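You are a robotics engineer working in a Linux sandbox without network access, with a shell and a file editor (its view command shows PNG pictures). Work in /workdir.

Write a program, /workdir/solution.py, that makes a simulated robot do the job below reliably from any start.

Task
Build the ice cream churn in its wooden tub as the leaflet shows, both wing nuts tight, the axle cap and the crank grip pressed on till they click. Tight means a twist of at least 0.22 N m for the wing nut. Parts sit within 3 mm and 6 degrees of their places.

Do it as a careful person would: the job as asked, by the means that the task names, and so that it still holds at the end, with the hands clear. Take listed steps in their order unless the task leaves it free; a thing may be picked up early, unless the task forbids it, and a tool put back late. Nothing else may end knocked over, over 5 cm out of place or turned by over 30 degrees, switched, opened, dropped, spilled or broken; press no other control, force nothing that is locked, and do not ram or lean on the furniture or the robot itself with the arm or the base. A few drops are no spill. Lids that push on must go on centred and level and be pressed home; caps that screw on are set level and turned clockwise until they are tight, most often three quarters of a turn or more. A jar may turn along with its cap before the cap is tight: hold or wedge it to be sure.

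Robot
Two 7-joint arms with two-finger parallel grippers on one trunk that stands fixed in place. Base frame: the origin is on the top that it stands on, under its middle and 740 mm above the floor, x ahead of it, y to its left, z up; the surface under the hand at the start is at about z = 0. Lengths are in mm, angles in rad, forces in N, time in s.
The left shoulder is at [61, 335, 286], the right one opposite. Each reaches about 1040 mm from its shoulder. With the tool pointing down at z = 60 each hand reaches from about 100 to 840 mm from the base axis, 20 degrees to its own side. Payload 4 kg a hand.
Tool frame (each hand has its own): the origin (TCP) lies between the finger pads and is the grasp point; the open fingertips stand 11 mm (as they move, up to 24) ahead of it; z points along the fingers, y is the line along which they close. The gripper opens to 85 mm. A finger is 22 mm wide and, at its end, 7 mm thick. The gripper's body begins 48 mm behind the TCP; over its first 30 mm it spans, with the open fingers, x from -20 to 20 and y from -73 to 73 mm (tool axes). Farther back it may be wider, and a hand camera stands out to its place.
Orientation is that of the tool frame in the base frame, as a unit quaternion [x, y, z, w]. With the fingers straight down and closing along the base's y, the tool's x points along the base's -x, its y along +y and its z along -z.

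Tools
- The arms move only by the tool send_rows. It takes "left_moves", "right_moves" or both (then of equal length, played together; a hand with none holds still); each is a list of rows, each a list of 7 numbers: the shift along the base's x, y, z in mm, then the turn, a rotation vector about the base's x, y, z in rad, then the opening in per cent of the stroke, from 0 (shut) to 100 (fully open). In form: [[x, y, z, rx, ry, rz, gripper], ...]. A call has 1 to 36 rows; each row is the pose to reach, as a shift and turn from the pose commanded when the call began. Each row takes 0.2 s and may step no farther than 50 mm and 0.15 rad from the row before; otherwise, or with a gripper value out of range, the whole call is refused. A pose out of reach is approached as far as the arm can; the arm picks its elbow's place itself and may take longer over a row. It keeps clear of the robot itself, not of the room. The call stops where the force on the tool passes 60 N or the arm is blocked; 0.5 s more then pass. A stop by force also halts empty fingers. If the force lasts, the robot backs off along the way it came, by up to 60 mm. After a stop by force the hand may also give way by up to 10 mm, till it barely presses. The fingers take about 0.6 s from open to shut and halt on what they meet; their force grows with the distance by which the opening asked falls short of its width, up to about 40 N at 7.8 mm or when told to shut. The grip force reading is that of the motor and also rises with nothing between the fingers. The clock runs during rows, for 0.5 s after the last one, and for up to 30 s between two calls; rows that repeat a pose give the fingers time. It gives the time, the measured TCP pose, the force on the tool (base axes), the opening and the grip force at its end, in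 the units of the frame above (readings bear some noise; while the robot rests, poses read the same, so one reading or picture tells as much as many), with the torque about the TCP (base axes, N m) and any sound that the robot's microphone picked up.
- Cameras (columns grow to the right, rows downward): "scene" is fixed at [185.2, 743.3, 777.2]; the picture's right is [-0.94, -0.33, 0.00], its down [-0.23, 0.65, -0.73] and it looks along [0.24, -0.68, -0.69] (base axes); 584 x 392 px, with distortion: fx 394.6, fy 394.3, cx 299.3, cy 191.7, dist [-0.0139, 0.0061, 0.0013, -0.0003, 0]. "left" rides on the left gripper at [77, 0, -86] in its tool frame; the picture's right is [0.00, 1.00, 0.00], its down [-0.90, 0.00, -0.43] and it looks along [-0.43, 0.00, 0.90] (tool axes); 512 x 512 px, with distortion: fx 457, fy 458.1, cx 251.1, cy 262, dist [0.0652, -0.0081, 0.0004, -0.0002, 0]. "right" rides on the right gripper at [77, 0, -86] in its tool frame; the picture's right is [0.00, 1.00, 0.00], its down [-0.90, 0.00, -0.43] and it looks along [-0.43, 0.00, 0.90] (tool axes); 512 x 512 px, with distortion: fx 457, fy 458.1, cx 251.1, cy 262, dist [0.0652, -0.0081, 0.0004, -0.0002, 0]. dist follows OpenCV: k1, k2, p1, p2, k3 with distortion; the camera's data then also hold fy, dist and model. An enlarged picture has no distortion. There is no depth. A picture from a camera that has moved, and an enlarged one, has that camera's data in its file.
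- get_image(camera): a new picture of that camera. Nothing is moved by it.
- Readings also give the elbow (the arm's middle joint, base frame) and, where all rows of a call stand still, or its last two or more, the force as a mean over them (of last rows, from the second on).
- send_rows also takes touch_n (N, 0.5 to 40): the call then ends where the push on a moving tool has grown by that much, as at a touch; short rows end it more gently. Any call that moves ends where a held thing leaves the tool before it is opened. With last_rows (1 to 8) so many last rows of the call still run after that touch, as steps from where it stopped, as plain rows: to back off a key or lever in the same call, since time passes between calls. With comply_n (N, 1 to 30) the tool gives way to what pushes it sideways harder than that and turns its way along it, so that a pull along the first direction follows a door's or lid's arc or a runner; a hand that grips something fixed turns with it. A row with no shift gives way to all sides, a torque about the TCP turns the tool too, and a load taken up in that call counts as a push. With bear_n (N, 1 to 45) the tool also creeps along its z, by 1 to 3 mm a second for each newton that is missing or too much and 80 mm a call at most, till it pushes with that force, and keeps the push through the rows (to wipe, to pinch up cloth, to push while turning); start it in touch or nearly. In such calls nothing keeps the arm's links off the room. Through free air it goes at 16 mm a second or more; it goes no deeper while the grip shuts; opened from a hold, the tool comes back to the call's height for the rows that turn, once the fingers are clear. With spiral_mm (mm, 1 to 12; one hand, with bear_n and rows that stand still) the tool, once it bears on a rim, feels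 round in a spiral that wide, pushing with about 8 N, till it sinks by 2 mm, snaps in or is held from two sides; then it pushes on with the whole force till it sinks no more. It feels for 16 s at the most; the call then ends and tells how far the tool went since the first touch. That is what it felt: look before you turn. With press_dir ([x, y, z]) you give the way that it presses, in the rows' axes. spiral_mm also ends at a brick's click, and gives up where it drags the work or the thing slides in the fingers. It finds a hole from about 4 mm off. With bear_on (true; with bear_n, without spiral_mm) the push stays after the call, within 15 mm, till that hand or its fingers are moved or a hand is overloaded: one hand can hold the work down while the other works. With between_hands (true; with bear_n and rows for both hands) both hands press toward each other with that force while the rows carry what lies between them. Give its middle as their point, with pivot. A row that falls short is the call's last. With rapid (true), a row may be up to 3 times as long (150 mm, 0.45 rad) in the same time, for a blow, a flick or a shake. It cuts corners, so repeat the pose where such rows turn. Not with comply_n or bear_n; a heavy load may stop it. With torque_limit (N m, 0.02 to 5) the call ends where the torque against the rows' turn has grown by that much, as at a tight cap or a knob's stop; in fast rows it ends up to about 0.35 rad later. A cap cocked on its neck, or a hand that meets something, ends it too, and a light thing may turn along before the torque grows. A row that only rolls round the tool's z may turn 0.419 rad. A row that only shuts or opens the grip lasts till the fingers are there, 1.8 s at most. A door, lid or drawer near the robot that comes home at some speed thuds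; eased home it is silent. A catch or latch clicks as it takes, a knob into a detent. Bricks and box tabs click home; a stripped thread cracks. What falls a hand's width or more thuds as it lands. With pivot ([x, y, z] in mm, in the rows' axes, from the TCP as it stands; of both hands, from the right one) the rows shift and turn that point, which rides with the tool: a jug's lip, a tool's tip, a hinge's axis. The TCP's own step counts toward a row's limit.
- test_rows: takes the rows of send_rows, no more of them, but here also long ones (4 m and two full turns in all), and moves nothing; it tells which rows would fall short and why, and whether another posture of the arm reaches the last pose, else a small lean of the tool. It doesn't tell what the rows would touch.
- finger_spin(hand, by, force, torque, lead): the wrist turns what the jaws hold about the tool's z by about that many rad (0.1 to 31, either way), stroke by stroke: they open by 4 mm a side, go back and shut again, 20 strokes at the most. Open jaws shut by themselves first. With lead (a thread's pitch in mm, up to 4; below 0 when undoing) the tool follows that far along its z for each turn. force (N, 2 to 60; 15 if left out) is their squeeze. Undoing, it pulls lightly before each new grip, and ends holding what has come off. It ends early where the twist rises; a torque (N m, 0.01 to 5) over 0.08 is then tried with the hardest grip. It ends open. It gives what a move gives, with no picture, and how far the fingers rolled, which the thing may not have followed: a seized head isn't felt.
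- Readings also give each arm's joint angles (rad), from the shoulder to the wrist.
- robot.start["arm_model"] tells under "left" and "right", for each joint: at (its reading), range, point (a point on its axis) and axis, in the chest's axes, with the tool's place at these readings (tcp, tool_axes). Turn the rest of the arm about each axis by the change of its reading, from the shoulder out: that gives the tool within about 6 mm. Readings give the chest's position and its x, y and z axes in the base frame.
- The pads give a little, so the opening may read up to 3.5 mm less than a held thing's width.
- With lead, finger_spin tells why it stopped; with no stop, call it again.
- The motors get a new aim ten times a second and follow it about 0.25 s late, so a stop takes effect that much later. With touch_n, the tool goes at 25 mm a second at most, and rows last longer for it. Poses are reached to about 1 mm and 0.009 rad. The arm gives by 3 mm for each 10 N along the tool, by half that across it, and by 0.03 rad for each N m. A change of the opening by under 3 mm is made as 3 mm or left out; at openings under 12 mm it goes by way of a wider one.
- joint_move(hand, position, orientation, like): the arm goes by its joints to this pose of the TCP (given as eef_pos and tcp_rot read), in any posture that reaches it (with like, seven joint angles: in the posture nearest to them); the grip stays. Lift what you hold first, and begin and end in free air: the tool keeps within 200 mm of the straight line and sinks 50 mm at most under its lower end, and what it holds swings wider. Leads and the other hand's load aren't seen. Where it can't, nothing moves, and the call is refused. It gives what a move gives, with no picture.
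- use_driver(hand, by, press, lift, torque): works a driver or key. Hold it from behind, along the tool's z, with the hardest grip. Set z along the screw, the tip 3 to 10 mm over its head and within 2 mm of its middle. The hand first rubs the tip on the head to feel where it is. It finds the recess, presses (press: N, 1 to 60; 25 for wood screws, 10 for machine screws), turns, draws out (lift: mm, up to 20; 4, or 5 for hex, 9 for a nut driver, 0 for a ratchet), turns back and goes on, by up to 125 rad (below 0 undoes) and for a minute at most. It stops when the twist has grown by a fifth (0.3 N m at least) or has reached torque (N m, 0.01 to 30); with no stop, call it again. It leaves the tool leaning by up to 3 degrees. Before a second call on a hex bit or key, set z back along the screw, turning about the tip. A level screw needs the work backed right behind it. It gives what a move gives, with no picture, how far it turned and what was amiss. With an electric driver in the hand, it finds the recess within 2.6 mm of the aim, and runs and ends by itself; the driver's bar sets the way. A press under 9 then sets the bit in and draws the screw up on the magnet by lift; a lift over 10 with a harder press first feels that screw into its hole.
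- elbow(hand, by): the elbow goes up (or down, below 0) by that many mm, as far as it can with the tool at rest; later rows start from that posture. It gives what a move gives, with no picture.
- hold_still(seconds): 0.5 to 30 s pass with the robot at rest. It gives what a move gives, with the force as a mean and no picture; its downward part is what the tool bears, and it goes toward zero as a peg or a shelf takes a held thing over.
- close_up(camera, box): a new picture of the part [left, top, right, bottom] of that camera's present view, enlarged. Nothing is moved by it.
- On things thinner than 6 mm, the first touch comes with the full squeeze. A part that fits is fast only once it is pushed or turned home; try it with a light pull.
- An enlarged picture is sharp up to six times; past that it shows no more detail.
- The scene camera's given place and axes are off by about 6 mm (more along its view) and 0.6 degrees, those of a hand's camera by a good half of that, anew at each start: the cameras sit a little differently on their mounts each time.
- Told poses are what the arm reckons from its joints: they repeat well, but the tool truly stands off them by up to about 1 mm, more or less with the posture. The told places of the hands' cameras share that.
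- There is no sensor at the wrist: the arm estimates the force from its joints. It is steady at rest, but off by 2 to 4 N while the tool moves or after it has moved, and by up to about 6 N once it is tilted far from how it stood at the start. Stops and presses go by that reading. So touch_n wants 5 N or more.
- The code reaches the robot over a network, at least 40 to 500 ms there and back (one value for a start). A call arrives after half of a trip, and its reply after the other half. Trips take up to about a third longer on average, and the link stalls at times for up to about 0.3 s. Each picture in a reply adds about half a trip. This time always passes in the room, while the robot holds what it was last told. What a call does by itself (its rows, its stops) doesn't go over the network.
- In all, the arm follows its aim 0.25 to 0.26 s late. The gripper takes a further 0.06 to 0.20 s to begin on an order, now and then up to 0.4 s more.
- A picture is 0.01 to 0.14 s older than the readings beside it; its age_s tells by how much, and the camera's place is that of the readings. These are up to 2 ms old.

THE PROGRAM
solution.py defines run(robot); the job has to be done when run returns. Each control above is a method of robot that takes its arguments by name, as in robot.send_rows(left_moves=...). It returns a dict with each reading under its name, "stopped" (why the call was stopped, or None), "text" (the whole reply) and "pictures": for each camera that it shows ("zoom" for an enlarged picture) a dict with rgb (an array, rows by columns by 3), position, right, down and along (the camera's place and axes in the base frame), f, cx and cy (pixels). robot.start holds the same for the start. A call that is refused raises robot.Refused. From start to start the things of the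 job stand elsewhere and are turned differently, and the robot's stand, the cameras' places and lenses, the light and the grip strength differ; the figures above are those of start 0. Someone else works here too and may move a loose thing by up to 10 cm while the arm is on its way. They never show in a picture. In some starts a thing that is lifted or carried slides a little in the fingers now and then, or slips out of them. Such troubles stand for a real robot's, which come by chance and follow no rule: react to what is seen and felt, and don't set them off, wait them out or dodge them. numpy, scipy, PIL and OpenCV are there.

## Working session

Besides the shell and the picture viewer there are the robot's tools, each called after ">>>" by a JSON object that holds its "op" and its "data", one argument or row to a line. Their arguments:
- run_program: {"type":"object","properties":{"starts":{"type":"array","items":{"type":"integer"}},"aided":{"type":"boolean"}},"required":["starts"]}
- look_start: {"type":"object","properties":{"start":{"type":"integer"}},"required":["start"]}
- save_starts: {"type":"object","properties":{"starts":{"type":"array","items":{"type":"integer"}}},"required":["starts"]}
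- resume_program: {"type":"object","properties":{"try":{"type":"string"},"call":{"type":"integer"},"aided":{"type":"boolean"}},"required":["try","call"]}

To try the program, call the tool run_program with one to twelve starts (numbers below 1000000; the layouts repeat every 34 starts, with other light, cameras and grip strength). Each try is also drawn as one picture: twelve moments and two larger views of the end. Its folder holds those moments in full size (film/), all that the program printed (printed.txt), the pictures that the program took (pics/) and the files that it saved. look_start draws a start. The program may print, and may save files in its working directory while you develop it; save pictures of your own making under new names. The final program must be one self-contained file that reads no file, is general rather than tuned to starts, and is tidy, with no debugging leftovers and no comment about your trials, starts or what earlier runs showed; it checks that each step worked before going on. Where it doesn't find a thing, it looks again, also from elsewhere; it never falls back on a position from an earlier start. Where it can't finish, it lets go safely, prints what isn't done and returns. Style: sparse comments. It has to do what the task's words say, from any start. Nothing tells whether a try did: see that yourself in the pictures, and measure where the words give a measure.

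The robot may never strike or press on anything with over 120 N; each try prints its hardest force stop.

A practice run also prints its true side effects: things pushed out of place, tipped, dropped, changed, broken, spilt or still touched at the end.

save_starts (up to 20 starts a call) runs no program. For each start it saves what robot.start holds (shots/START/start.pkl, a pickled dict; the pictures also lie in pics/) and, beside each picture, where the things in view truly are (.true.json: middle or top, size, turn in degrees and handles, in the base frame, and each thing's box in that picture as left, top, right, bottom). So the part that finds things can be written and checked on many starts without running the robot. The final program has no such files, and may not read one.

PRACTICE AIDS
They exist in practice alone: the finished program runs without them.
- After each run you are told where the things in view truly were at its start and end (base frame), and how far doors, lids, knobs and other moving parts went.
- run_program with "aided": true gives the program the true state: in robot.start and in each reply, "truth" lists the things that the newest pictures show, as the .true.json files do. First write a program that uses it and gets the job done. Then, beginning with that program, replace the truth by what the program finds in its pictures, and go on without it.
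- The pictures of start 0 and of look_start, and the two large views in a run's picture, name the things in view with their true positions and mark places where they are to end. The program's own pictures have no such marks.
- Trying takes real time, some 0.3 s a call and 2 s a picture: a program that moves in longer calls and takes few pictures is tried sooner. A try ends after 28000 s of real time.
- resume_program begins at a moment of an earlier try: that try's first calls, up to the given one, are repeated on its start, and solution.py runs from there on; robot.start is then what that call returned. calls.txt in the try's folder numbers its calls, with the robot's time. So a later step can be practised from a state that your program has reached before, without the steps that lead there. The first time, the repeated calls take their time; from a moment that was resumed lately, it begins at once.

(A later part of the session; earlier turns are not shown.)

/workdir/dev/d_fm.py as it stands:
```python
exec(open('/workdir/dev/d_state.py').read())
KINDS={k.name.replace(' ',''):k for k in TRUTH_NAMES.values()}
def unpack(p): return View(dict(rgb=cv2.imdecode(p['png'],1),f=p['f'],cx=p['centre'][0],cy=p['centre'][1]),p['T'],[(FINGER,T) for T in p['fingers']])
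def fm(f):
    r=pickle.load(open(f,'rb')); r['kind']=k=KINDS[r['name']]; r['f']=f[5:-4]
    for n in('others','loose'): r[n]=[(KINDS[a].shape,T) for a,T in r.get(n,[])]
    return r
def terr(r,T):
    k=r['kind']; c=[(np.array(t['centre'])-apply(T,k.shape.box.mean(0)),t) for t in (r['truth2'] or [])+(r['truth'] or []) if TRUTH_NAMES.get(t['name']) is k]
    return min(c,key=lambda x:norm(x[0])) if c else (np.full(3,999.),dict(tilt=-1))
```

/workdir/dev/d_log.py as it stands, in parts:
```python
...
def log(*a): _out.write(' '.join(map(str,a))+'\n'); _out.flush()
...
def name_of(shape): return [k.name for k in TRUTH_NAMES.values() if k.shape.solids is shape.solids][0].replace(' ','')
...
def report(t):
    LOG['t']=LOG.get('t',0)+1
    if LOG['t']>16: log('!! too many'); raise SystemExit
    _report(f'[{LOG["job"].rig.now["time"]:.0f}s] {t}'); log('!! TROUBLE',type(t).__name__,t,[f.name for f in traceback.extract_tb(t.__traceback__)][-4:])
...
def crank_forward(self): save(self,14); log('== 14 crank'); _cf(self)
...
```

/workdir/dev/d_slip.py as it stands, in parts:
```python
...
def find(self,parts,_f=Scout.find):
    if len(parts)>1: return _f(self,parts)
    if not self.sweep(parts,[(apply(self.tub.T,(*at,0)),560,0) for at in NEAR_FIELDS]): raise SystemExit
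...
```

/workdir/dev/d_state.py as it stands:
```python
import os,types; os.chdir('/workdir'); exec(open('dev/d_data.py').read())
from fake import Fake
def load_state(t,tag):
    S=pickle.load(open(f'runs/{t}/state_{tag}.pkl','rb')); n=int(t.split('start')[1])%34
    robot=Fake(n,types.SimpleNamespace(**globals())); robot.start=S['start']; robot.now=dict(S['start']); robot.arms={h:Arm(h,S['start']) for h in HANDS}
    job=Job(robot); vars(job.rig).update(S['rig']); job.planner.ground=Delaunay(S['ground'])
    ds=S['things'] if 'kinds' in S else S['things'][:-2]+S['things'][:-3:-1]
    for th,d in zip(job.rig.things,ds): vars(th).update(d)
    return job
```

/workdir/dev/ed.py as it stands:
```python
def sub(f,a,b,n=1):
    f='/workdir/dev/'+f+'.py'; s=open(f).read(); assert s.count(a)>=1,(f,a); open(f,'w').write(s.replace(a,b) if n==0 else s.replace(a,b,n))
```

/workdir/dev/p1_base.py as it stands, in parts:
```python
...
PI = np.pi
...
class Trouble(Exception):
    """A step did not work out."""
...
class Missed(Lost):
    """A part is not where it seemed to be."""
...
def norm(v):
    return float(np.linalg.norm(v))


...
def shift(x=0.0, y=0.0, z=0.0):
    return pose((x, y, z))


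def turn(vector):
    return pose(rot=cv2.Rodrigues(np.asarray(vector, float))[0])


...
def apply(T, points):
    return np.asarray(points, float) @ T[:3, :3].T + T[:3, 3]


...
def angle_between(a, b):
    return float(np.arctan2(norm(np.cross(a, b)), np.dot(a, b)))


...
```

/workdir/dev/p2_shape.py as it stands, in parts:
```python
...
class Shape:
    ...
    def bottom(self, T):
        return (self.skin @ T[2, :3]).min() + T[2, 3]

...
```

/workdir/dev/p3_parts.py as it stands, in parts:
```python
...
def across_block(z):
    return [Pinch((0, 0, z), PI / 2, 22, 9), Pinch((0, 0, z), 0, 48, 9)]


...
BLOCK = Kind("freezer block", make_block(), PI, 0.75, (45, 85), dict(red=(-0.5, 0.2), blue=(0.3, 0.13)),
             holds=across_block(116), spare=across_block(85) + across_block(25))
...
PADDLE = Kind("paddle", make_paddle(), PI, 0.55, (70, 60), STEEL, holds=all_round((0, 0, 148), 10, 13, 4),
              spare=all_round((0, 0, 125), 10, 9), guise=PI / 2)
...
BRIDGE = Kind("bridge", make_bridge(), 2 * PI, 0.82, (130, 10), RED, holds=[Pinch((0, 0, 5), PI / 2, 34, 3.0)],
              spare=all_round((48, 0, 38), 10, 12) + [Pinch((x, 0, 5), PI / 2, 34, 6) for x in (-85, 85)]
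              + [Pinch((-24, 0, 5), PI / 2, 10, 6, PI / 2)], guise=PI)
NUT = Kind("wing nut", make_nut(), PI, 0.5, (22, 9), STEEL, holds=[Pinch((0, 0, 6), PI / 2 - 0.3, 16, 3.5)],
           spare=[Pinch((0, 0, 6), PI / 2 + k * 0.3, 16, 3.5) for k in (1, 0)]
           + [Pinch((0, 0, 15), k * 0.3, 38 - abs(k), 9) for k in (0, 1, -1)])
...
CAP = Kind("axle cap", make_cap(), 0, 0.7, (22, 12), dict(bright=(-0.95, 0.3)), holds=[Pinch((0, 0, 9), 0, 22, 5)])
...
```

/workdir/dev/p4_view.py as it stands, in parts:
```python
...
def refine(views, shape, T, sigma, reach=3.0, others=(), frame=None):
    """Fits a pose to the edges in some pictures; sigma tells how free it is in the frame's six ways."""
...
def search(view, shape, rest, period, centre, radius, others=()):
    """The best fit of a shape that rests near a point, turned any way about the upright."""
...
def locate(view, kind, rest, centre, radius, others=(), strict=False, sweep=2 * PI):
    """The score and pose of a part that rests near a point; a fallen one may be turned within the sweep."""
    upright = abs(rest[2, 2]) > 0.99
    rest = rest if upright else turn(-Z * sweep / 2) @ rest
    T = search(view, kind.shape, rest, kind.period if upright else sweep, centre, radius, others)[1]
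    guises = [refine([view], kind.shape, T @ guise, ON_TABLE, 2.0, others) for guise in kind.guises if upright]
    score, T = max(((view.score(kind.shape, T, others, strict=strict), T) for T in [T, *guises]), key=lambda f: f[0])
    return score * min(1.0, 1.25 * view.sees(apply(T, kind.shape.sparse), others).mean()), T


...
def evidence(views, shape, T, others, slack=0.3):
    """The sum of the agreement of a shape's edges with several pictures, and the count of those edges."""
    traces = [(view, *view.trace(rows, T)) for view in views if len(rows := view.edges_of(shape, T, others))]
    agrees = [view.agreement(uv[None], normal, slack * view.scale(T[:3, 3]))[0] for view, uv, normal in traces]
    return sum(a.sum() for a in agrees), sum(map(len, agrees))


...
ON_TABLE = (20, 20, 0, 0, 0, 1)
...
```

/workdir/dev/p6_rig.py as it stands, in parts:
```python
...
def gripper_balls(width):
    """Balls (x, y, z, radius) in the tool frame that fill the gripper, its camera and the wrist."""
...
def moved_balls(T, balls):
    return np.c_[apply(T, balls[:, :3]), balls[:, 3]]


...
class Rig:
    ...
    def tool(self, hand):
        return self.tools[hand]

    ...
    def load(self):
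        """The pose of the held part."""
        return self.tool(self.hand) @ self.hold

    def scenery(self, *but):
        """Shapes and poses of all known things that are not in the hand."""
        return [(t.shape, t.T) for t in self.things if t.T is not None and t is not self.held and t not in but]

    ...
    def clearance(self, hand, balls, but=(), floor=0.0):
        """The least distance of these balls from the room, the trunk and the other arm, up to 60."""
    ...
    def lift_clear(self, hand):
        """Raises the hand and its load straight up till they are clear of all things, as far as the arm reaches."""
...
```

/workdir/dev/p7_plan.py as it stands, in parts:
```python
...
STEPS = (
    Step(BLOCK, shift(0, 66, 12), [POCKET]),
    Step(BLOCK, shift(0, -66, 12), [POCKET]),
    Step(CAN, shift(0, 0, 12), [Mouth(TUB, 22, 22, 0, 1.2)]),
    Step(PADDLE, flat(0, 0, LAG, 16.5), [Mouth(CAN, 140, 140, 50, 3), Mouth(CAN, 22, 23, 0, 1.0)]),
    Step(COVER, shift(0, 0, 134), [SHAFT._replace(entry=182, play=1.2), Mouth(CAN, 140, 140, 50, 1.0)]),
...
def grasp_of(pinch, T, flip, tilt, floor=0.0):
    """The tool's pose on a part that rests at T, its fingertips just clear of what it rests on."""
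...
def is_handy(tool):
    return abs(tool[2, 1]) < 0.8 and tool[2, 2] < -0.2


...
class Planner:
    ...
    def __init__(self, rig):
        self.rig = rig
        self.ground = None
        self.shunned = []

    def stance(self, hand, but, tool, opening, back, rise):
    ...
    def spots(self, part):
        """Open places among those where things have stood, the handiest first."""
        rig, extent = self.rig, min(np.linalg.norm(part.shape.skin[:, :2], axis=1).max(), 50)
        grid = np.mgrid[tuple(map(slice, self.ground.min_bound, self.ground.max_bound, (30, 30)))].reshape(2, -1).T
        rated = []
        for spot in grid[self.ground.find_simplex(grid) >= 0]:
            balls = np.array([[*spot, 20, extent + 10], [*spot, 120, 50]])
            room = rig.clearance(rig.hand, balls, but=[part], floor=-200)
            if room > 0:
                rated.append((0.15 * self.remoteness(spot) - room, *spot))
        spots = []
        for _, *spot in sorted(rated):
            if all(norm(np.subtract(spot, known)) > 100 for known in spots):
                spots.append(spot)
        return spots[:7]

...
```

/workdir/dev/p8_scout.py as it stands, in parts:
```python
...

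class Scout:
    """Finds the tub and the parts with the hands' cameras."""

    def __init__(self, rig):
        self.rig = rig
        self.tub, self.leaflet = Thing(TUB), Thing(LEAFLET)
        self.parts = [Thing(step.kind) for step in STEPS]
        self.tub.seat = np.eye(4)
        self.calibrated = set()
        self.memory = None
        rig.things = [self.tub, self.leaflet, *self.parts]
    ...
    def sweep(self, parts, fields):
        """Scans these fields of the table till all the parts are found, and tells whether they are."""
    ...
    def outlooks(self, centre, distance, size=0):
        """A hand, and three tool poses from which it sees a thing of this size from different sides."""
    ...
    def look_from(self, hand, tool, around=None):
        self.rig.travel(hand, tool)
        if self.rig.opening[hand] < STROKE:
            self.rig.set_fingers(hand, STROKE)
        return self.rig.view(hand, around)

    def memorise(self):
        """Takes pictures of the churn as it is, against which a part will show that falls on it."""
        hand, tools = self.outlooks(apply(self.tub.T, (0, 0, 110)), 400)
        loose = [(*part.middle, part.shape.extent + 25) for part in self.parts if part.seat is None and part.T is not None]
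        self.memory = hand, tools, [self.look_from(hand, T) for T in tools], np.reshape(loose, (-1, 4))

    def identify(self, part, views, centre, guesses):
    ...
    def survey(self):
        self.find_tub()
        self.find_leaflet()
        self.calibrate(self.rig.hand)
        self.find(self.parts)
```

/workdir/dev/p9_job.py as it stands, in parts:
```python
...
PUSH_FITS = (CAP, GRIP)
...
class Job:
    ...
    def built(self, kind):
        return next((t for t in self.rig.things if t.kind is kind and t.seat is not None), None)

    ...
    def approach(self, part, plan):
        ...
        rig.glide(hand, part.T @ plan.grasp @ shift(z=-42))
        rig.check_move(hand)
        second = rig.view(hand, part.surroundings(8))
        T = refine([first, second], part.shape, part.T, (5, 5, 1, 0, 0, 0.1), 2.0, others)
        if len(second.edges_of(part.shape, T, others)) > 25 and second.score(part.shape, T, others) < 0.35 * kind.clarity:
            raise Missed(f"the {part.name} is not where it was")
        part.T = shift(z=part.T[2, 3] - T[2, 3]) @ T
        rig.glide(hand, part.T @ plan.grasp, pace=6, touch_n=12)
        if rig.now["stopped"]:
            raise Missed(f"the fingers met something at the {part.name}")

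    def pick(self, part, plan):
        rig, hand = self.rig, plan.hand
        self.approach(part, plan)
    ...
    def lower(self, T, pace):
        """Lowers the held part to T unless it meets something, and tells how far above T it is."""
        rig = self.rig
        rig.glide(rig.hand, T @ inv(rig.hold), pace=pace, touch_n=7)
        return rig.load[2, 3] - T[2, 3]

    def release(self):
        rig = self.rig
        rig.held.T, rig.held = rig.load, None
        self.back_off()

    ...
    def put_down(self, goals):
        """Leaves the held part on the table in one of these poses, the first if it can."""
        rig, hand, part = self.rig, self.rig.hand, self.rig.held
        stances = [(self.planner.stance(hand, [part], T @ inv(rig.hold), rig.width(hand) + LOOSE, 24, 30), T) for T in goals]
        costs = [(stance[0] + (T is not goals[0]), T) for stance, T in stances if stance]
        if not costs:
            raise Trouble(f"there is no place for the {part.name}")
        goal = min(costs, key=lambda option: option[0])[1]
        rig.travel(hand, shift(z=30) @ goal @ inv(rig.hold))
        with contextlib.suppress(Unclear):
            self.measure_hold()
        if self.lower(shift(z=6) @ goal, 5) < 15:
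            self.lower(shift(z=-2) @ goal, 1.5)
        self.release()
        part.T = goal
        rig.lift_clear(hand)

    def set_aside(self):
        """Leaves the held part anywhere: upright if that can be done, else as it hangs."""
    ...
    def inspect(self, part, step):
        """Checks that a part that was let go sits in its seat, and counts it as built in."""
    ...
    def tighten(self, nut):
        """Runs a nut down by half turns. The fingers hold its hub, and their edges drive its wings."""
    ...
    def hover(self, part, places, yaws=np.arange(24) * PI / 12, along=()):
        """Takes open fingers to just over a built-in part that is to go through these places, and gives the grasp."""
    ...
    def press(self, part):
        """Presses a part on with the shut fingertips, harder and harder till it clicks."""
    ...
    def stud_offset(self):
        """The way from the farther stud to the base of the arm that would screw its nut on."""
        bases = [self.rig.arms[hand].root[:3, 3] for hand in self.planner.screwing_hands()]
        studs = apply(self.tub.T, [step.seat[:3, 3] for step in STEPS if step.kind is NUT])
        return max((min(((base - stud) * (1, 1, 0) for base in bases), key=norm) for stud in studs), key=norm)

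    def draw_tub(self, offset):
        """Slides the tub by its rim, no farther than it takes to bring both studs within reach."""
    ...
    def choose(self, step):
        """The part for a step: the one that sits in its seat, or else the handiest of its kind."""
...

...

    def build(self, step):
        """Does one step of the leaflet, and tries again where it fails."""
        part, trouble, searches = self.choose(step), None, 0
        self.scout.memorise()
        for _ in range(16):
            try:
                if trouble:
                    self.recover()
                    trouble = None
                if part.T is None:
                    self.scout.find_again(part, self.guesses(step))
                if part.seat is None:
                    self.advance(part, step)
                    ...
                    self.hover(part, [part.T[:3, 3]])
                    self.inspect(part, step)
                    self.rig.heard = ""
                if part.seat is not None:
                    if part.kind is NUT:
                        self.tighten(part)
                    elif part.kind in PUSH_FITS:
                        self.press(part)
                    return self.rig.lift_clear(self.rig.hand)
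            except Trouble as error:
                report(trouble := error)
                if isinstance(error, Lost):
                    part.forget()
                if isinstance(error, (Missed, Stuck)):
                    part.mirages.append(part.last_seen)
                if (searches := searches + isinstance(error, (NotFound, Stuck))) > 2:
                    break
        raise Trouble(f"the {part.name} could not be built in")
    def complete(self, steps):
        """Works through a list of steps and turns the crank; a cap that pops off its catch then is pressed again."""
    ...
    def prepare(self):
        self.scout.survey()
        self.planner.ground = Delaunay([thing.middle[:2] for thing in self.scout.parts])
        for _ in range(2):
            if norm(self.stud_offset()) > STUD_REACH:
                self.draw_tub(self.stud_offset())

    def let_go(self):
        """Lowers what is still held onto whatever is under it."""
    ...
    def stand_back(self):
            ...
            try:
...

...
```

```bash
cd /workdir; cat dev/d_log.py; cat dev/d_slip.py; cat dev/drops.sh; cat /tmp/o4.py
```

```text
# ---- dev logging
import inspect, traceback
LOG=dict(n=0,job=None,truth={})
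_out=open('log.txt','w')
def log(*a): _out.write(' '.join(map(str,a))+'\n'); _out.flush()
def overlay(v,items,others=(),im=None):
    im=v.rgb.copy() if im is None else im
    for sh,T,col in items:
        rows=v.edges_of(sh,T,others); uv,n=v.trace(rows,T)
        for p in uv: cv2.circle(im,tuple(np.round(p*16).astype(int)),12,col,-1,cv2.LINE_AA,4)
    return im
def caller():
    f=sys._getframe(2)
    while f.f_code.co_name in('call','rows','glide','lower','set_fingers','_call','roll','check_move','<genexpr>'): f=f.f_back
    return f.f_code.co_name
import sys
def name_of(shape): return [k.name for k in TRUTH_NAMES.values() if k.shape.solids is shape.solids][0].replace(' ','')
def truth_of(shape,T):
    c=[(norm(np.array(t['centre'])-apply(T,k.shape.box.mean(0))),np.array(t['centre'])-apply(T,k.shape.box.mean(0)),t) for t in LOG.get('last',[]) for k in [TRUTH_NAMES.get(t['name'])] if k and k.shape.solids is shape.solids]
    if not c: return ''
    _,d,t=min(c,key=lambda x:x[0]); return f'true-est={d.round(1)} yaw={t["yaw"]} tilt={t["tilt"]}'
def pack(v): return dict(png=cv2.imencode('.jpg',v.rgb,[1,95])[1],f=v.f,centre=v.centre,T=v.T,fingers=[b[1] for b in v.blockers])
def record(who,views,shape,T,F,others,frame):
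    fr=pose(T[:3,3]) if frame is None else frame
    d=inv(fr)@F@inv(T)@fr; LOG['n']+=1
    v=views[-1]; name=name_of(shape)
    log(f'   [{LOG["n"]}] {who} {name} d={show(d).round(1)} sc={v.score(shape,T,others):.2f}>{v.score(shape,F,others):.2f}/{len(v.edges_of(shape,F,others))} at {show(F).round(1)}',truth_of(shape,F))
    cv2.imwrite(f'dbg{LOG["n"]:03d}_{who}_{name}.jpg',overlay(v,[(shape,F,(0,255,0))],others)[...,::-1])
    pickle.dump(dict(who=who,views=[pack(v) for v in views],T=T,F=F,name=name,frame=frame,truth=LOG.get('last'),others=[(name_of(s),P) for s,P in others]),open(f'dbg{LOG["n"]:03d}.pkl','wb'))
_refine=refine
def refine(views,shape,T,sigma,reach=3.0,others=(),frame=None):
    F=_refine(views,shape,T,sigma,reach,others,frame)
    f=sys._getframe(1); who=f.f_code.co_name
    if who not in ('search','locate','pinpoint','fit_hold','fitted','<listcomp>','<genexpr>'): record(who,views,shape,T,F,others,frame)
    return F
_fit_hold=fit_hold
def fit_hold(view,shape,T,frame):
    s,F=_fit_hold(view,shape,T,frame); record('measure_hold',[view],shape,T,F,(),frame); return s,F
_confirm=Scout.confirm
def confirm(self,part,poses):
    s,F=_confirm(self,part,poses); record('confirm',[LOG['view']],part.shape,poses[0],F,self.rig.scenery(),None); log(f'       rel={s/part.kind.clarity:.2f} of {len(poses)} lean={np.degrees(lean_of(F)):.0f}'); return s,F
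Scout.confirm=confirm
_view=Rig.view
def view(self,*a): LOG['view']=_view(self,*a); return LOG['view']
Rig.view=view
_locate=locate
def locate(view,kind,rest,centre,radius,others=(),**k):
    s,F=_locate(view,kind,rest,centre,radius,others,**k); who=sys._getframe(1).f_code.co_name
    if who=='approach': record('locate_'+who,[view],kind.shape,rest,F,others,None); log(f'       rel={s/kind.clarity:.2f}')
    return s,F
_pinpoint=pinpoint
def pinpoint(view,shape,T,point,yaws,others):
    s,F=_pinpoint(view,shape,T,point,yaws,others); record('pinpoint',[view],shape,T,F,others,pose(point)); return s,F
_note=Rig.note
def note(self,r):
    _note(self,r)
    if getattr(self,'things',None) is None or 'last' not in LOG: LOG['last']=r.get('truth',[])
Rig.note=note
_call=Rig.call
def call(self,name,**a):
    held=self.held
    try: return _call(self,name,**a)
    finally:
        r=self.now
        h=a.get('hand') or ('left' if 'left_moves' in a else 'right')
        if name!='joint_move' or r['stopped'] or held or r.get('heard'):
            opts={k:v for k,v in a.items() if not k.endswith('moves') and k!='hand'} if name!='joint_move' else 'J'
            last=np.round(a[h+'_moves'][-1],1)[[0,1,2,5]].tolist() if h+'_moves' in a else ''
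            part=f' part={self.load[:3,3].round(1)}' if held else f' tcp={self.tool(h)[:3,3].round(1)}'
            who=caller()
            tq=f' M={r[h+"_ft_torque"][2]} q={np.round(r[h+"_joint angles"],1)[[2,6]]}' if who in('tighten','feels_tight','start_thread') else ''
            log(f'{r["time"]:.0f} #{self.robot.n} {who} {h[0]} {last} {opts or ""}{part} F={r[h+"_wrist_force"]} w={r[h+"_grip_width"]}{tq} {(r["stopped"] or "").split(";")[0].split("): ")[-1]} {r.get("heard") or ""}')
Rig.call=call
_calibrate=calibrate
def calibrate(*a):
    m,T=_calibrate(*a); log('   calibrate',len(a[0]),show(m),show(T),truth_of(TUB.shape,T)); return m,T
_report=report
def report(t):
    LOG['t']=LOG.get('t',0)+1
    if LOG['t']>16: log('!! too many'); raise SystemExit
    _report(f'[{LOG["job"].rig.now["time"]:.0f}s] {t}'); log('!! TROUBLE',type(t).__name__,t,[f.name for f in traceback.extract_tb(t.__traceback__)][-4:])
_scan=Scout.scan
def scan(self,parts):
    t=time.process_time(); log('  scan',self.rig.hand,self.rig.tool(self.rig.hand)[:3,3].round(),len(parts)); _scan(self,parts)
    log('  scanned',round(time.process_time()-t,1),'s; missing',[p.name for p in parts if p.T is None])
Scout.scan=scan
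_pick=Job.pick
def pick(self,part,plan):
    log(f'  plan {part.name} {plan.hand} cost={plan.cost:.1f} w={plan.width} tilt={np.degrees(angle_between((plan.start@plan.grasp)[:3,2],-Z)):.0f}/{np.degrees(angle_between((plan.goals[0]@plan.grasp)[:3,2],-Z)):.0f} from {show(plan.start).round()} to {show(plan.goals[0]).round()} cpu={time.process_time():.0f}')
    _pick(self,part,plan)
Job.pick=pick
def packl(v): return dict(pack(v),png=cv2.imencode('.png',v.rgb)[1])
_id=Scout.identify
def identify(self,part,views,centre,guesses):
    t=time.process_time(); who=sys._getframe(1).f_code.co_name
    ok=_id(self,part,views,centre,guesses); res=sorted(LOG['fa'],key=lambda f:-f[0]*(1+part.credit(f[2])/part.kind.clarity)); others=self.rig.scenery(part); LOG['n']+=1; T=res[0][2]
    log(f'   [{LOG["n"]}] identify/{who} {part.name} ok={ok} seed={centre.round()} rank={res[0][0]:.1f} rel={res[0][1]/part.kind.clarity:.2f} at {show(T).round(1)} lean={np.degrees(lean_of(T)):.0f}',truth_of(part.shape,T),f'{time.process_time()-t:.0f}s')
    rows=[np.hstack([overlay(v,[(part.shape,T,(0,255,0))],others) for v in views])]
    mv=LOG.get('mv') if who=='search_churn' else None
    if mv: rows.append(np.hstack([np.uint8(v.rgb*(0.3+0.7*m[...,None])) for v,m in zip(*mv)]))
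    cv2.imwrite(f'fm{LOG["n"]:03d}.jpg',np.vstack(rows)[...,::-1])
    pickle.dump(dict(name=name_of(part.shape),who=who,views=mv and list(map(packl,mv[0])),masks=mv and [np.uint8(255*m) for m in mv[1]],close=list(map(packl,views)),seed=centre,guesses=list(guesses),last=part.last_seen,F=T,truth=None,truth2=LOG.get('last'),others=[(name_of(s),P) for s,P in others],ground=self.tub.T),open(f'fm{LOG["n"]:03d}.pkl','wb'))
    return ok
Scout.identify=identify
_fa=fit_anyhow
def fit_anyhow(*a): LOG['fa']=_fa(*a); return LOG['fa']
_mp=marked_places
def marked_places(views,masks,*a):
    LOG['mv']=views,masks; res=list(_mp(views,masks,*a)); LOG['n']+=1; log(f'   [{LOG["n"]}] marked',np.round(res).tolist())
    cv2.imwrite(f'mk{LOG["n"]:03d}.jpg',np.hstack([np.uint8(v.rgb*(0.3+0.7*m[...,None])) for v,m in zip(views,masks)])[...,::-1]); return res
class Proxy:
    def __init__(s,robot,start=None,n=0): s.r=robot; s.start=start or robot.start; s.n=n; s.Refused=robot.Refused
    def __getattr__(s,name):
        f=getattr(s.r,name)
        def g(**a):
            s.n+=1; r=f(**a)
            if name in('get_image','close_up') and r.get('truth') is not None: LOG['last']=r['truth']
            return r
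        return g
def plain(v):
    return {k:plain(x) for k,x in v.items()} if isinstance(v,dict) else v
def save(job,tag):
    rig=job.rig; st=plain({k:v for k,v in rig.robot.start.items() if k!='text'})
    for p in st['pictures'].values(): p['rgb']=np.zeros(p['rgb'].shape[:2]+(0,),np.uint8)
    pickle.dump(dict(kinds=1,n=rig.robot.n,start=st,rig={k:getattr(rig,k) for k in('mount','opening','folded','wall','aimed','hand')},things=[{k:v for k,v in vars(t).items() if k not in('kind','shape')} for t in rig.things],calibrated=job.scout.calibrated,ground=job.planner.ground.points),open(f'state_{tag}.pkl','wb'))
def restore(job,S):
    ds=S['things']
    if 'kinds' not in S: ds=ds[:-2]+ds[:-3:-1]
    for t,d in zip(job.rig.things,ds):
        vars(t).update(d)
        for s in STEPS:
            if s.kind is t.kind and t.seat is not None and np.allclose(t.seat,s.seat): t.seat=s.seat
def begin(robot):
    if 'STATE' in globals():
        import base64; S=pickle.loads(base64.b64decode(STATE))
        job=Job(Proxy(robot,S['start'],S['n'])); job.rig.note(robot.start); vars(job.rig).update(S['rig']); job.scout.calibrated=S['calibrated']; job.planner.ground=Delaunay(S['ground'])
        restore(job,S)
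        LOG['job']=job; return job,FIRST
    LOG['job']=Job(Proxy(robot)); return LOG['job'],None
_build=Job.build
def build(self,step):
    k=[s is step for s in STEPS].index(True); k=k if k>LOG.get('k',-1) else LOG['k']+1; LOG['k']=k
    save(self,k); log('==',k,step.kind.name); _build(self,step)
Job.build=build
_cf=Job.crank_forward
def crank_forward(self): save(self,14); log('== 14 crank'); _cf(self)
Job.crank_forward=crank_forward
def run(robot):
    job,first=begin(robot); left=list(STEPS[(first or 0):globals().get('LAST',14)])
    try:
        if first is None: job.prepare()
        job.complete(left)
        print('done'); log('== 20 done')
    except Trouble as t: report(t); print('gave up at',left and left[0].kind.name)
    except Exception: print(traceback.format_exc()[-900:]); log(traceback.format_exc())
    job.stand_back(); log('cpu',time.process_time())

# ---- dev: lets each part fall once at a random moment of its way to the seat, to practise recovery
DROPPED=set(); SL=dict(left=None)
_ins=Job.insert
def insert(self,step,spin):
    rng=SL.setdefault('rng',np.random.default_rng(int(abs(self.tub.T[0,3])*1000)+globals().get('SEED',0)))
    if id(step) not in DROPPED and step.kind in globals().get('WHICH',BY_SIZE) and rng.random()<globals().get('RATE',0.6):
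        SL['left']=rng.choice(['way','way','way','way','look','over']); SL['far']=rng.choice([150,600]); SL['step']=step
    DROPPED.add(id(step))
    try: return _ins(self,step,spin)
    finally: SL['left']=None
Job.insert=insert
def let_fall(rig):
    part,hand=rig.held,rig.hand; how=SL['left']; SL['left']=None
    part.T,rig.held=rig.load,None
    rig.set_fingers(hand,min(rig.width(hand)+6,STROKE)); log('   DROP',part.name,how,show(inv(LOG['job'].tub.T)@part.T).round()); LOG['t']=LOG.get('t',0)-1
    raise Lost(f'test drop of {part.name} ({how})')
_sw=Rig.swing
def swing_(self,hand,start,goal):
    if SL['left']=='way' and self.held:
        qs=np.linspace(start,goal,40)[2:]; d=np.array([norm((apply(self.arms[hand].place(q)[0]@self.hold,self.held.shape.middle)-LOG['job'].tub.T[:3,3])[:2]) for q in qs])
        ok=(d<SL['far'])&(d>(110 if SL['far']>200 else 0))
        if ok.any() and np.ptp(d)>30:
            SL['left']='x'; _sw(self,hand,start,qs[SL['rng'].choice(np.flatnonzero(ok))]); SL['left']='way'; let_fall(self)
    return _sw(self,hand,start,goal)
Rig.swing=swing_
_tc=Job.track_churn
def track_churn(self):
    _tc(self)
    if SL['left'] in('look','way'): let_fall(self.rig)
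Job.track_churn=track_churn
_en=Job.enter
def enter(self,step,mouth,spin):
    if SL['left']=='over': let_fall(self.rig)
    _en(self,step,mouth,spin)
    if SL['left']=='mouth': let_fall(self.rig)
Job.enter=enter
_b2=Job.build
def build(self,step):
    LOG['t']=11
    try: _b2(self,step)
    except (Trouble,SystemExit) as t:
        print('FAILED',step.kind.name); log('FAILED',step.kind.name); LOG['t']=0
        if step.kind not in (NUT,BUSH,SMALL_GEAR,CAP,BLOCK,COVER): raise Trouble('stop')
        self.recover()
        for p in self.scout.parts:
            if p.kind is step.kind and p.seat is None and (p.last_seen is not None or p.T is None): self.scout.parts.remove(p); p.T=None; break
Job.build=build
def find(self,parts,_f=Scout.find):
    if len(parts)>1: return _f(self,parts)
    if not self.sweep(parts,[(apply(self.tub.T,(*at,0)),560,0) for at in NEAR_FIELDS]): raise SystemExit
Scout.find=find
_rep2=report
def report(t):
    if 'test drop' in str(t): log('!! TROUBLE',t)
    else: _rep2(t)
for d in runs/$1_*; do echo "=== $d"; grep -E "^==|DROP|TROUBLE|identify|FAILED|shove|Error" $d/log.txt | grep -v "test drop" | awk '/^==/{next} {print}' | sed -E "s/ at \[[^]]*\]//; s/ +/ /g; s/\['[^]]*\]//; s/!! TROUBLE//" | cut -c1-${2:-150}; done
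exec(open('/workdir/dev/d_fm.py').read())
for t,f in (('035_start0','fm086'),('035_start33','fm119')):
    job=load_state(t,1); r=fm(f'runs/{t}/{f}.pkl'); rig=job.rig
    part=[p for p in job.scout.parts if p.kind is BLOCK and p.seat is None][0]
    part.T=r['F']; print(t,apply(inv(job.tub.T)@part.T,[(0,0,0),(0,0,131)]).round(), (inv(job.tub.T)@part.T)[:3,0].round(2))
    best=[]
    for z in range(15,120,10):
      for p in across_block(z):
        for flip in (0,PI):
          for S in BLOCK.turns:
            for tilt in np.arange(-2.6,2.6,0.1):
              for depth in (9,0):
                pp=p._replace(depth=depth)
                g=grasp_of(pp,part.T@S,flip,tilt,part.shape.bottom(part.T)); tool=part.T@S@g
                if is_handy(tool) and fits(BLOCK.shape,pp,g):
                    balls=moved_balls(tool,gripper_balls(p.width+WIDE)); b2=moved_balls(tool@shift(z=-45),gripper_balls(p.width+WIDE))
                    best.append((round(rig.clearance('left',np.r_[balls,b2],[part],-60),1),z,p.width,depth,round(tilt,1),round(np.degrees(angle_between(tool[:3,2],-Z))),apply(inv(job.tub.T),tool[:3,3]).round().tolist()))
    for b in sorted(best,reverse=True)[:16:2]: print(b)
```

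```bash
cd /workdir; cp -r dev old/dev_ctx11a; cat > /tmp/o5.py <<'EOF'
exec(open('/workdir/dev/d_fm.py').read())
for t,f in (('035_start0','fm086'),('035_start33','fm119')):
    job=load_state(t,1); r=fm(f'runs/{t}/{f}.pkl'); rig=job.rig
    part=[p for p in job.scout.parts if p.kind is BLOCK and p.seat is None][0]
    part.T=r['F']; print(t,apply(inv(job.tub.T)@part.T,[(0,0,0),(0,0,131)]).round(), (inv(job.tub.T)@part.T)[:3,0].round(2))
    first=[p for p in job.scout.parts if p.kind is BLOCK and p.seat is not None][0]
    for excl in ([part],[part,first]):
     for gape in (16,8):
      best=[]
      for z in range(15,120,10):
       for p in across_block(z)[1:]:
        for S in BLOCK.turns:
            for tilt in (-2.2,-1.9,-1.55,-1.3,-1.0,1.0,1.3,1.55,1.9,2.2):
              for depth in (9,0,-4):
                pp=p._replace(depth=depth)
                g=grasp_of(pp,part.T@S,0,tilt,part.shape.bottom(part.T)); tool=part.T@S@g
                if is_handy(tool):
                    balls=moved_balls(tool,gripper_balls(p.width+gape)); b2=moved_balls(tool@shift(z=-45),gripper_balls(p.width+gape))
                    best.append((round(rig.clearance('left',np.r_[balls,b2],excl,-60),1),z,p.width,depth,round(tilt,1),round(np.degrees(angle_between(tool[:3,2],-Z))),apply(inv(job.tub.T),tool[:3,3]).round().tolist()))
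      print(len(excl),gape,sorted(best,reverse=True)[:3])
EOF
python3 /tmp/o5.py
```

```text
035_start0 [[-46.  -3.  29.]
 [ 84. -18.  42.]] [-0.13 -0.96  0.23]
1 16 [(np.float64(-7.0), 65, 48, 9, -1.3, 17, [21.0, -8.0, 47.0]), (np.float64(-7.0), 65, 48, 0, -1.3, 17, [23.0, -6.0, 56.0]), (np.float64(-7.2), 65, 48, -4, -1.3, 17, [24.0, -5.0, 60.0])]
1 8 [(np.float64(-5.0), 65, 48, 0, -1.3, 17, [23.0, -6.0, 56.0]), (np.float64(-6.0), 65, 48, -4, -1.3, 17, [24.0, -5.0, 60.0]), (np.float64(-6.3), 65, 48, 9, -1.3, 17, [21.0, -8.0, 47.0])]
2 16 [(np.float64(-1.3), 105, 48, 0, 1.9, 28, [50.0, -9.0, 58.0]), (np.float64(-1.5), 105, 48, 9, -1.9, 28, [53.0, -11.0, 50.0]), (np.float64(-1.5), 105, 48, -4, 1.9, 28, [48.0, -8.0, 62.0])]
2 8 [(np.float64(-0.3), 105, 48, -4, 1.9, 28, [48.0, -8.0, 62.0]), (np.float64(-0.9), 105, 48, 0, 1.9, 28, [50.0, -9.0, 58.0]), (np.float64(-1.7), 105, 48, 9, -1.9, 28, [53.0, -11.0, 50.0])]
035_start33 [[ 46.  -9.  27.]
 [-76.  36.  44.]] [0.36 0.88 0.32]
1 16 [(np.float64(-3.3), 95, 48, 0, 1.9, 32, [-36.0, 14.0, 57.0]), (np.float64(-4.2), 95, 48, -4, 1.9, 32, [-35.0, 12.0, 61.0]), (np.float64(-4.6), 75, 48, 9, -1.6, 20, [-24.0, 13.0, 48.0])]
1 8 [(np.float64(-2.1), 95, 48, 0, 1.9, 32, [-36.0, 14.0, 57.0]), (np.float64(-2.3), 55, 48, 9, -1.3, 20, [-8.0, 7.0, 45.0]), (np.float64(-2.9), 95, 48, -4, 1.9, 32, [-35.0, 12.0, 61.0])]
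2 16 [(np.float64(-3.3), 95, 48, 0, 1.9, 32, [-36.0, 14.0, 57.0]), (np.float64(-4.2), 95, 48, -4, 1.9, 32, [-35.0, 12.0, 61.0]), (np.float64(-4.5), 75, 48, 9, -1.6, 20, [-24.0, 13.0, 48.0])]
2 8 [(np.float64(-2.1), 95, 48, 0, 1.9, 32, [-36.0, 14.0, 57.0]), (np.float64(-2.3), 55, 48, 9, -1.3, 20, [-8.0, 7.0, 45.0]), (np.float64(-2.9), 95, 48, -4, 1.9, 32, [-35.0, 12.0, 61.0])]
```

```bash
cd /workdir/dev; cat > /tmp/e.py <<'EOF'
from ed import sub
sub('p4_view','''    """The score and pose of a part that rests near a point; a fallen one may be turned within the sweep."""
    upright = abs(rest[2, 2]) > 0.99
    rest = rest if upright else turn(-Z * sweep / 2) @ rest
    T = search(view, kind.shape, rest, kind.period if upright else sweep, centre, radius, others)[1]
    guises = [refine([view], kind.shape, T @ guise, ON_TABLE, 2.0, others) for guise in kind.guises if upright]
''','''    """The score and pose of a part that rests near a point; one with no symmetry as it lies is turned within the sweep."""
    upright = abs(rest[2, 2]) > 0.99
    span = kind.period if upright and kind.period < 2 * PI else sweep
    T = search(view, kind.shape, turn(-Z * span / 2) @ rest, span, centre, radius, others)[1]
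    guises = kind.guises if upright and span == kind.period else []
    guises = [refine([view], kind.shape, T @ guise, ON_TABLE, 2.0, others) for guise in guises]
''')
sub('p8_scout','''    def memorise(self):
        """Takes pictures of the churn as it is, against which a part will show that falls on it."""
        hand, tools = self.outlooks(apply(self.tub.T, (0, 0, 110)), 400)
        loose = [(*part.middle, part.shape.extent + 25) for part in self.parts if part.seat is None and part.T is not None]
        self.memory = hand, tools, [self.look_from(hand, T) for T in tools], np.reshape(loose, (-1, 4))
''','''    def overview(self):
        """Pictures of the churn as it is, against which a part will show that falls on it."""
        hand, tools = self.outlooks(apply(self.tub.T, (0, 0, 110)), 400)
        loose = [(*part.middle, part.shape.extent + 25) for part in self.parts if part.seat is None and part.T is not None]
        return Overview(hand, tools, [self.look_from(hand, T) for T in tools], np.reshape(loose, (-1, 4)))
''')
sub('p8_scout','''

class Scout:''','''Overview = collections.namedtuple("Overview", "hand tools views loose")


class Scout:''')
sub('p8_scout','''        self.find(self.parts)
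''','''        self.find(self.parts)
''')
sub('p9_job','''        if rig.now["stopped"]:
            raise Missed(f"the fingers met something at the {part.name}")
''','''        if rig.now["stopped"]:
            raise Missed(f"the fingers met something at the {part.name}")
        if norm((rig.tool(hand) - part.T @ plan.grasp)[:3, 3]) > 4:
            raise Trouble(f"the hand fell short of the {part.name}")
''')
sub('p9_job','''        if self.lower(shift(z=6) @ goal, 5) < 15:
            self.lower(shift(z=-2) @ goal, 1.5)
        self.release()
''','''        if self.lower(shift(z=6) @ goal, 5) < 15:
            self.lower(shift(z=-2) @ goal, 1.5)
        if rig.load[2, 3] > goal[2, 3] + 6 and len(self.planner.taken) < 4:
            self.planner.taken.append(goal[:2, 3])
            raise Trouble(f"something is under the {part.name}")
        self.release()
''')
sub('p7_plan','''        self.shunned = []
''','''        self.shunned, self.taken = [], []
''')
sub('p7_plan','''            if room > 0:
                rated''','''            if room > 0 and all(norm(spot - taken) > 90 for taken in self.taken):
                rated''')
sub('p9_job','''    def build(self, step):
        """Does one step of the leaflet, and tries again where it fails."""
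        part, trouble, searches = self.choose(step), None, 0
        self.scout.memorise()
''','''    def review(self, part):
        """Looks the churn over, and checks that a part that fits in two ways is the right way round."""
        self.rig.lift_clear(self.rig.hand)
        overview, others = self.scout.overview(), self.rig.scenery(part)
        if part.kind in (PADDLE, BRIDGE):
            poses = [refine(overview.views, part.shape, T, (2, 2, 0, 0, 0, 0.1), 3.0, others)
                     for T in (part.T, part.T @ part.kind.guises[0])]
            right, wrong = (np.divide(*evidence(overview.views, part.shape, T, others)) for T in poses)
            log('   review', part.name, round(right, 3), round(wrong, 3))
            if wrong > right + 0.3:
                part.T, part.seat = poses[1], None
                raise Trouble(f"the {part.name} is the wrong way round")
        self.scout.memory = overview

    def build(self, step):
        """Does one step of the leaflet, and tries again where it fails."""
        part, trouble, searches = self.choose(step), None, 0
''')
sub('p9_job','''                    return self.rig.lift_clear(self.rig.hand)
''','''                    return self.review(part)
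''')
sub('p9_job','''                self.draw_tub(self.stud_offset())
''','''                self.draw_tub(self.stud_offset())
        self.scout.memory = self.scout.overview()
''')
EOF
PYTHONPATH=. python3 /tmp/e.py; grep -n "memor" *.py | grep -v "^p"; cat resume.py; cat build.sh; cat d_aid.py
```

```text
import sys,pickle,base64,subprocess
t,tag=sys.argv[1:3]; raw=open(f'runs/{t}/state_{tag}.pkl','rb').read()
open('/tmp/state.py','w').write(f'\nSTATE={base64.b64encode(raw)!r}\nFIRST={int(tag)}\n')
subprocess.run(['dev/build.sh','dev/d_aid.py','dev/d_log.py','/tmp/state.py',*sys.argv[3:]]); print('resume',t,'call',pickle.loads(raw)['n'])
#!/bin/bash
# usage: dev/build.sh [extra files appended]
cd /workdir; cat dev/p[0-9]*.py "$@" > solution.py; python3 -m py_compile solution.py && wc -l solution.py

import pickle, time
np.set_printoptions(precision=2,suppress=True,linewidth=200)
TRUTH_NAMES={'freezer block':BLOCK,'cream can':CAN,'churn paddle':PADDLE,'clear churn cover':COVER,'churn bridge':BRIDGE,'brass bush':BUSH,'small gear':SMALL_GEAR,'large gear':LARGE_GEAR,'crank arm':CRANK,'wing nut':NUT,'axle cap':CAP,'wooden crank grip':GRIP,'churn tub':TUB,'leaflet':LEAFLET}
def truth_pose(t):
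    k=TRUTH_NAMES[t['name']]; R=turn(Z*np.radians(t['yaw']))
    if k is GRIP and t['tilt']>45: R=R@turn(-Y*np.radians(t['tilt']))
    mid=k.shape.box.mean(0)
    if k is LEAFLET: mid=np.array([0,0,133])
    T=pose(t['centre'])@R@pose(-mid)
    if abs(t['foot_top_z'][0])<1 and t['tilt']<5: T[2,3]=0
    return k,T
def show(T): return np.r_[T[:3,3],np.degrees(rotvec(T))]
```

```bash
cd /workdir/dev; cat > /tmp/e.py <<'EOF'
from ed import sub
sub('p9_job','''            log('   review', part.name, round(right, 3), round(wrong, 3))
''','')
sub('p9_job','''                elif part.kind in PUSH_FITS:
                    self.hover(part, [part.T[:3, 3]])
                    self.inspect(part, step)
                    self.rig.heard = ""
                if part.seat is not None:
                    if part.kind is NUT:
                        self.tighten(part)
                    elif part.kind in PUSH_FITS:
                        self.press(part)
                    return self.review(part)
''','''                elif part.kind in PUSH_FITS and not part.fast:
                    self.hover(part, [part.T[:3, 3]])
                    self.inspect(part, step)
                    self.rig.heard = ""
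                if part.seat is not None:
                    self.fasten(part)
                    return self.review(part)
''')
sub('p9_job','''    def review(self, part):''','''    def fasten(self, part):
        if part.kind is NUT and not part.fast:
            self.tighten(part)
        elif part.kind in PUSH_FITS and not part.fast:
            self.press(part)
        part.fast = True

    def review(self, part):''')
sub('p9_job','''    def complete(self, steps):
        """Works through a list of steps and turns the crank; a cap that pops off its catch then is pressed again."""
        while steps:
            self.build(steps[0])
            steps.pop(0)
        self.rig.heard = ""
        self.crank_forward()
        if "pop" in self.rig.heard:
            self.build(STEPS[-1])
''','''    def complete(self, steps):
        """Works through some steps and turns the crank; a cap that pops off its catch then is pressed again."""
        for step in steps:
            self.build(step)
        self.rig.heard = ""
        self.crank_forward()
        if "pop" in self.rig.heard:
            self.built(CAP).fast = False
            self.build(STEPS[-1])

    def left_to_do(self):
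        left = [f"the {part.name}" for part in self.scout.parts if not part.fast]
        return left if self.cranked else [*left, "turning the crank outward"]
''')
sub('p9_job','''            if abs(angle) < 0.04:
                return
''','''            if abs(angle) < 0.04:
                self.cranked = True
                return
''')
sub('p9_job','''        self.tub = self.scout.tub
''','''        self.tub, self.cranked = self.scout.tub, False
''')
sub('p9_job','''    job, left = Job(robot), list(STEPS)
    try:
        job.prepare()
        job.complete(left)
    except Trouble as trouble:
        report(trouble)
    finally:
        job.stand_back()
    print("Not done: " + ", ".join(step.kind.name for step in left) if left else "The churn is built.")
''','''    job = Job(robot)
    try:
        job.prepare()
        job.complete(STEPS)
    except Trouble as trouble:
        report(trouble)
    finally:
        job.stand_back()
    left = job.left_to_do()
    print(f"Not done: {', '.join(left)}." if left else "The churn is built.")
''')
sub('p9_job','''                part.T, part.seat = poses[1], None
''','''                part.T, part.seat, part.fast = poses[1], None, False
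''')
sub('p3_parts','''        self.mirages = []
''','''        self.fast, self.mirages = False, []
''')
sub('d_log','''        if first is None: job.prepare()
        job.complete(left)
        print('done'); log('== 20 done')
    except Trouble as t: report(t); print('gave up at',left and left[0].kind.name)
''','''        if first is None: job.prepare()
        else:
            for p in job.scout.parts: p.fast=p.seat is not None
            job.scout.memory=job.scout.overview()
        job.complete(left)
        print('done'); log('== 20 done')
    except Trouble as t: report(t); print('gave up',job.left_to_do()[:2])
''')
sub('d_log','''class Proxy:''','''_ev=evidence
def evidence(views,shape,T,others,*a):
    r=_ev(views,shape,T,others,*a)
    if sys._getframe(2).f_code.co_name=='review': log(f'   evidence {name_of(shape)} {r[0]/r[1]:.3f} n={r[1]}')
    return r
class Proxy:''')
sub('d_log',"'fit_hold','fitted',","'fit_hold','fitted','fit_anyhow',")
EOF
PYTHONPATH=. python3 /tmp/e.py; cd ..; dev/build.sh dev/d_aid.py dev/d_log.py; python3 --version
```

```text
2557 solution.py
Python 3.13.15
```

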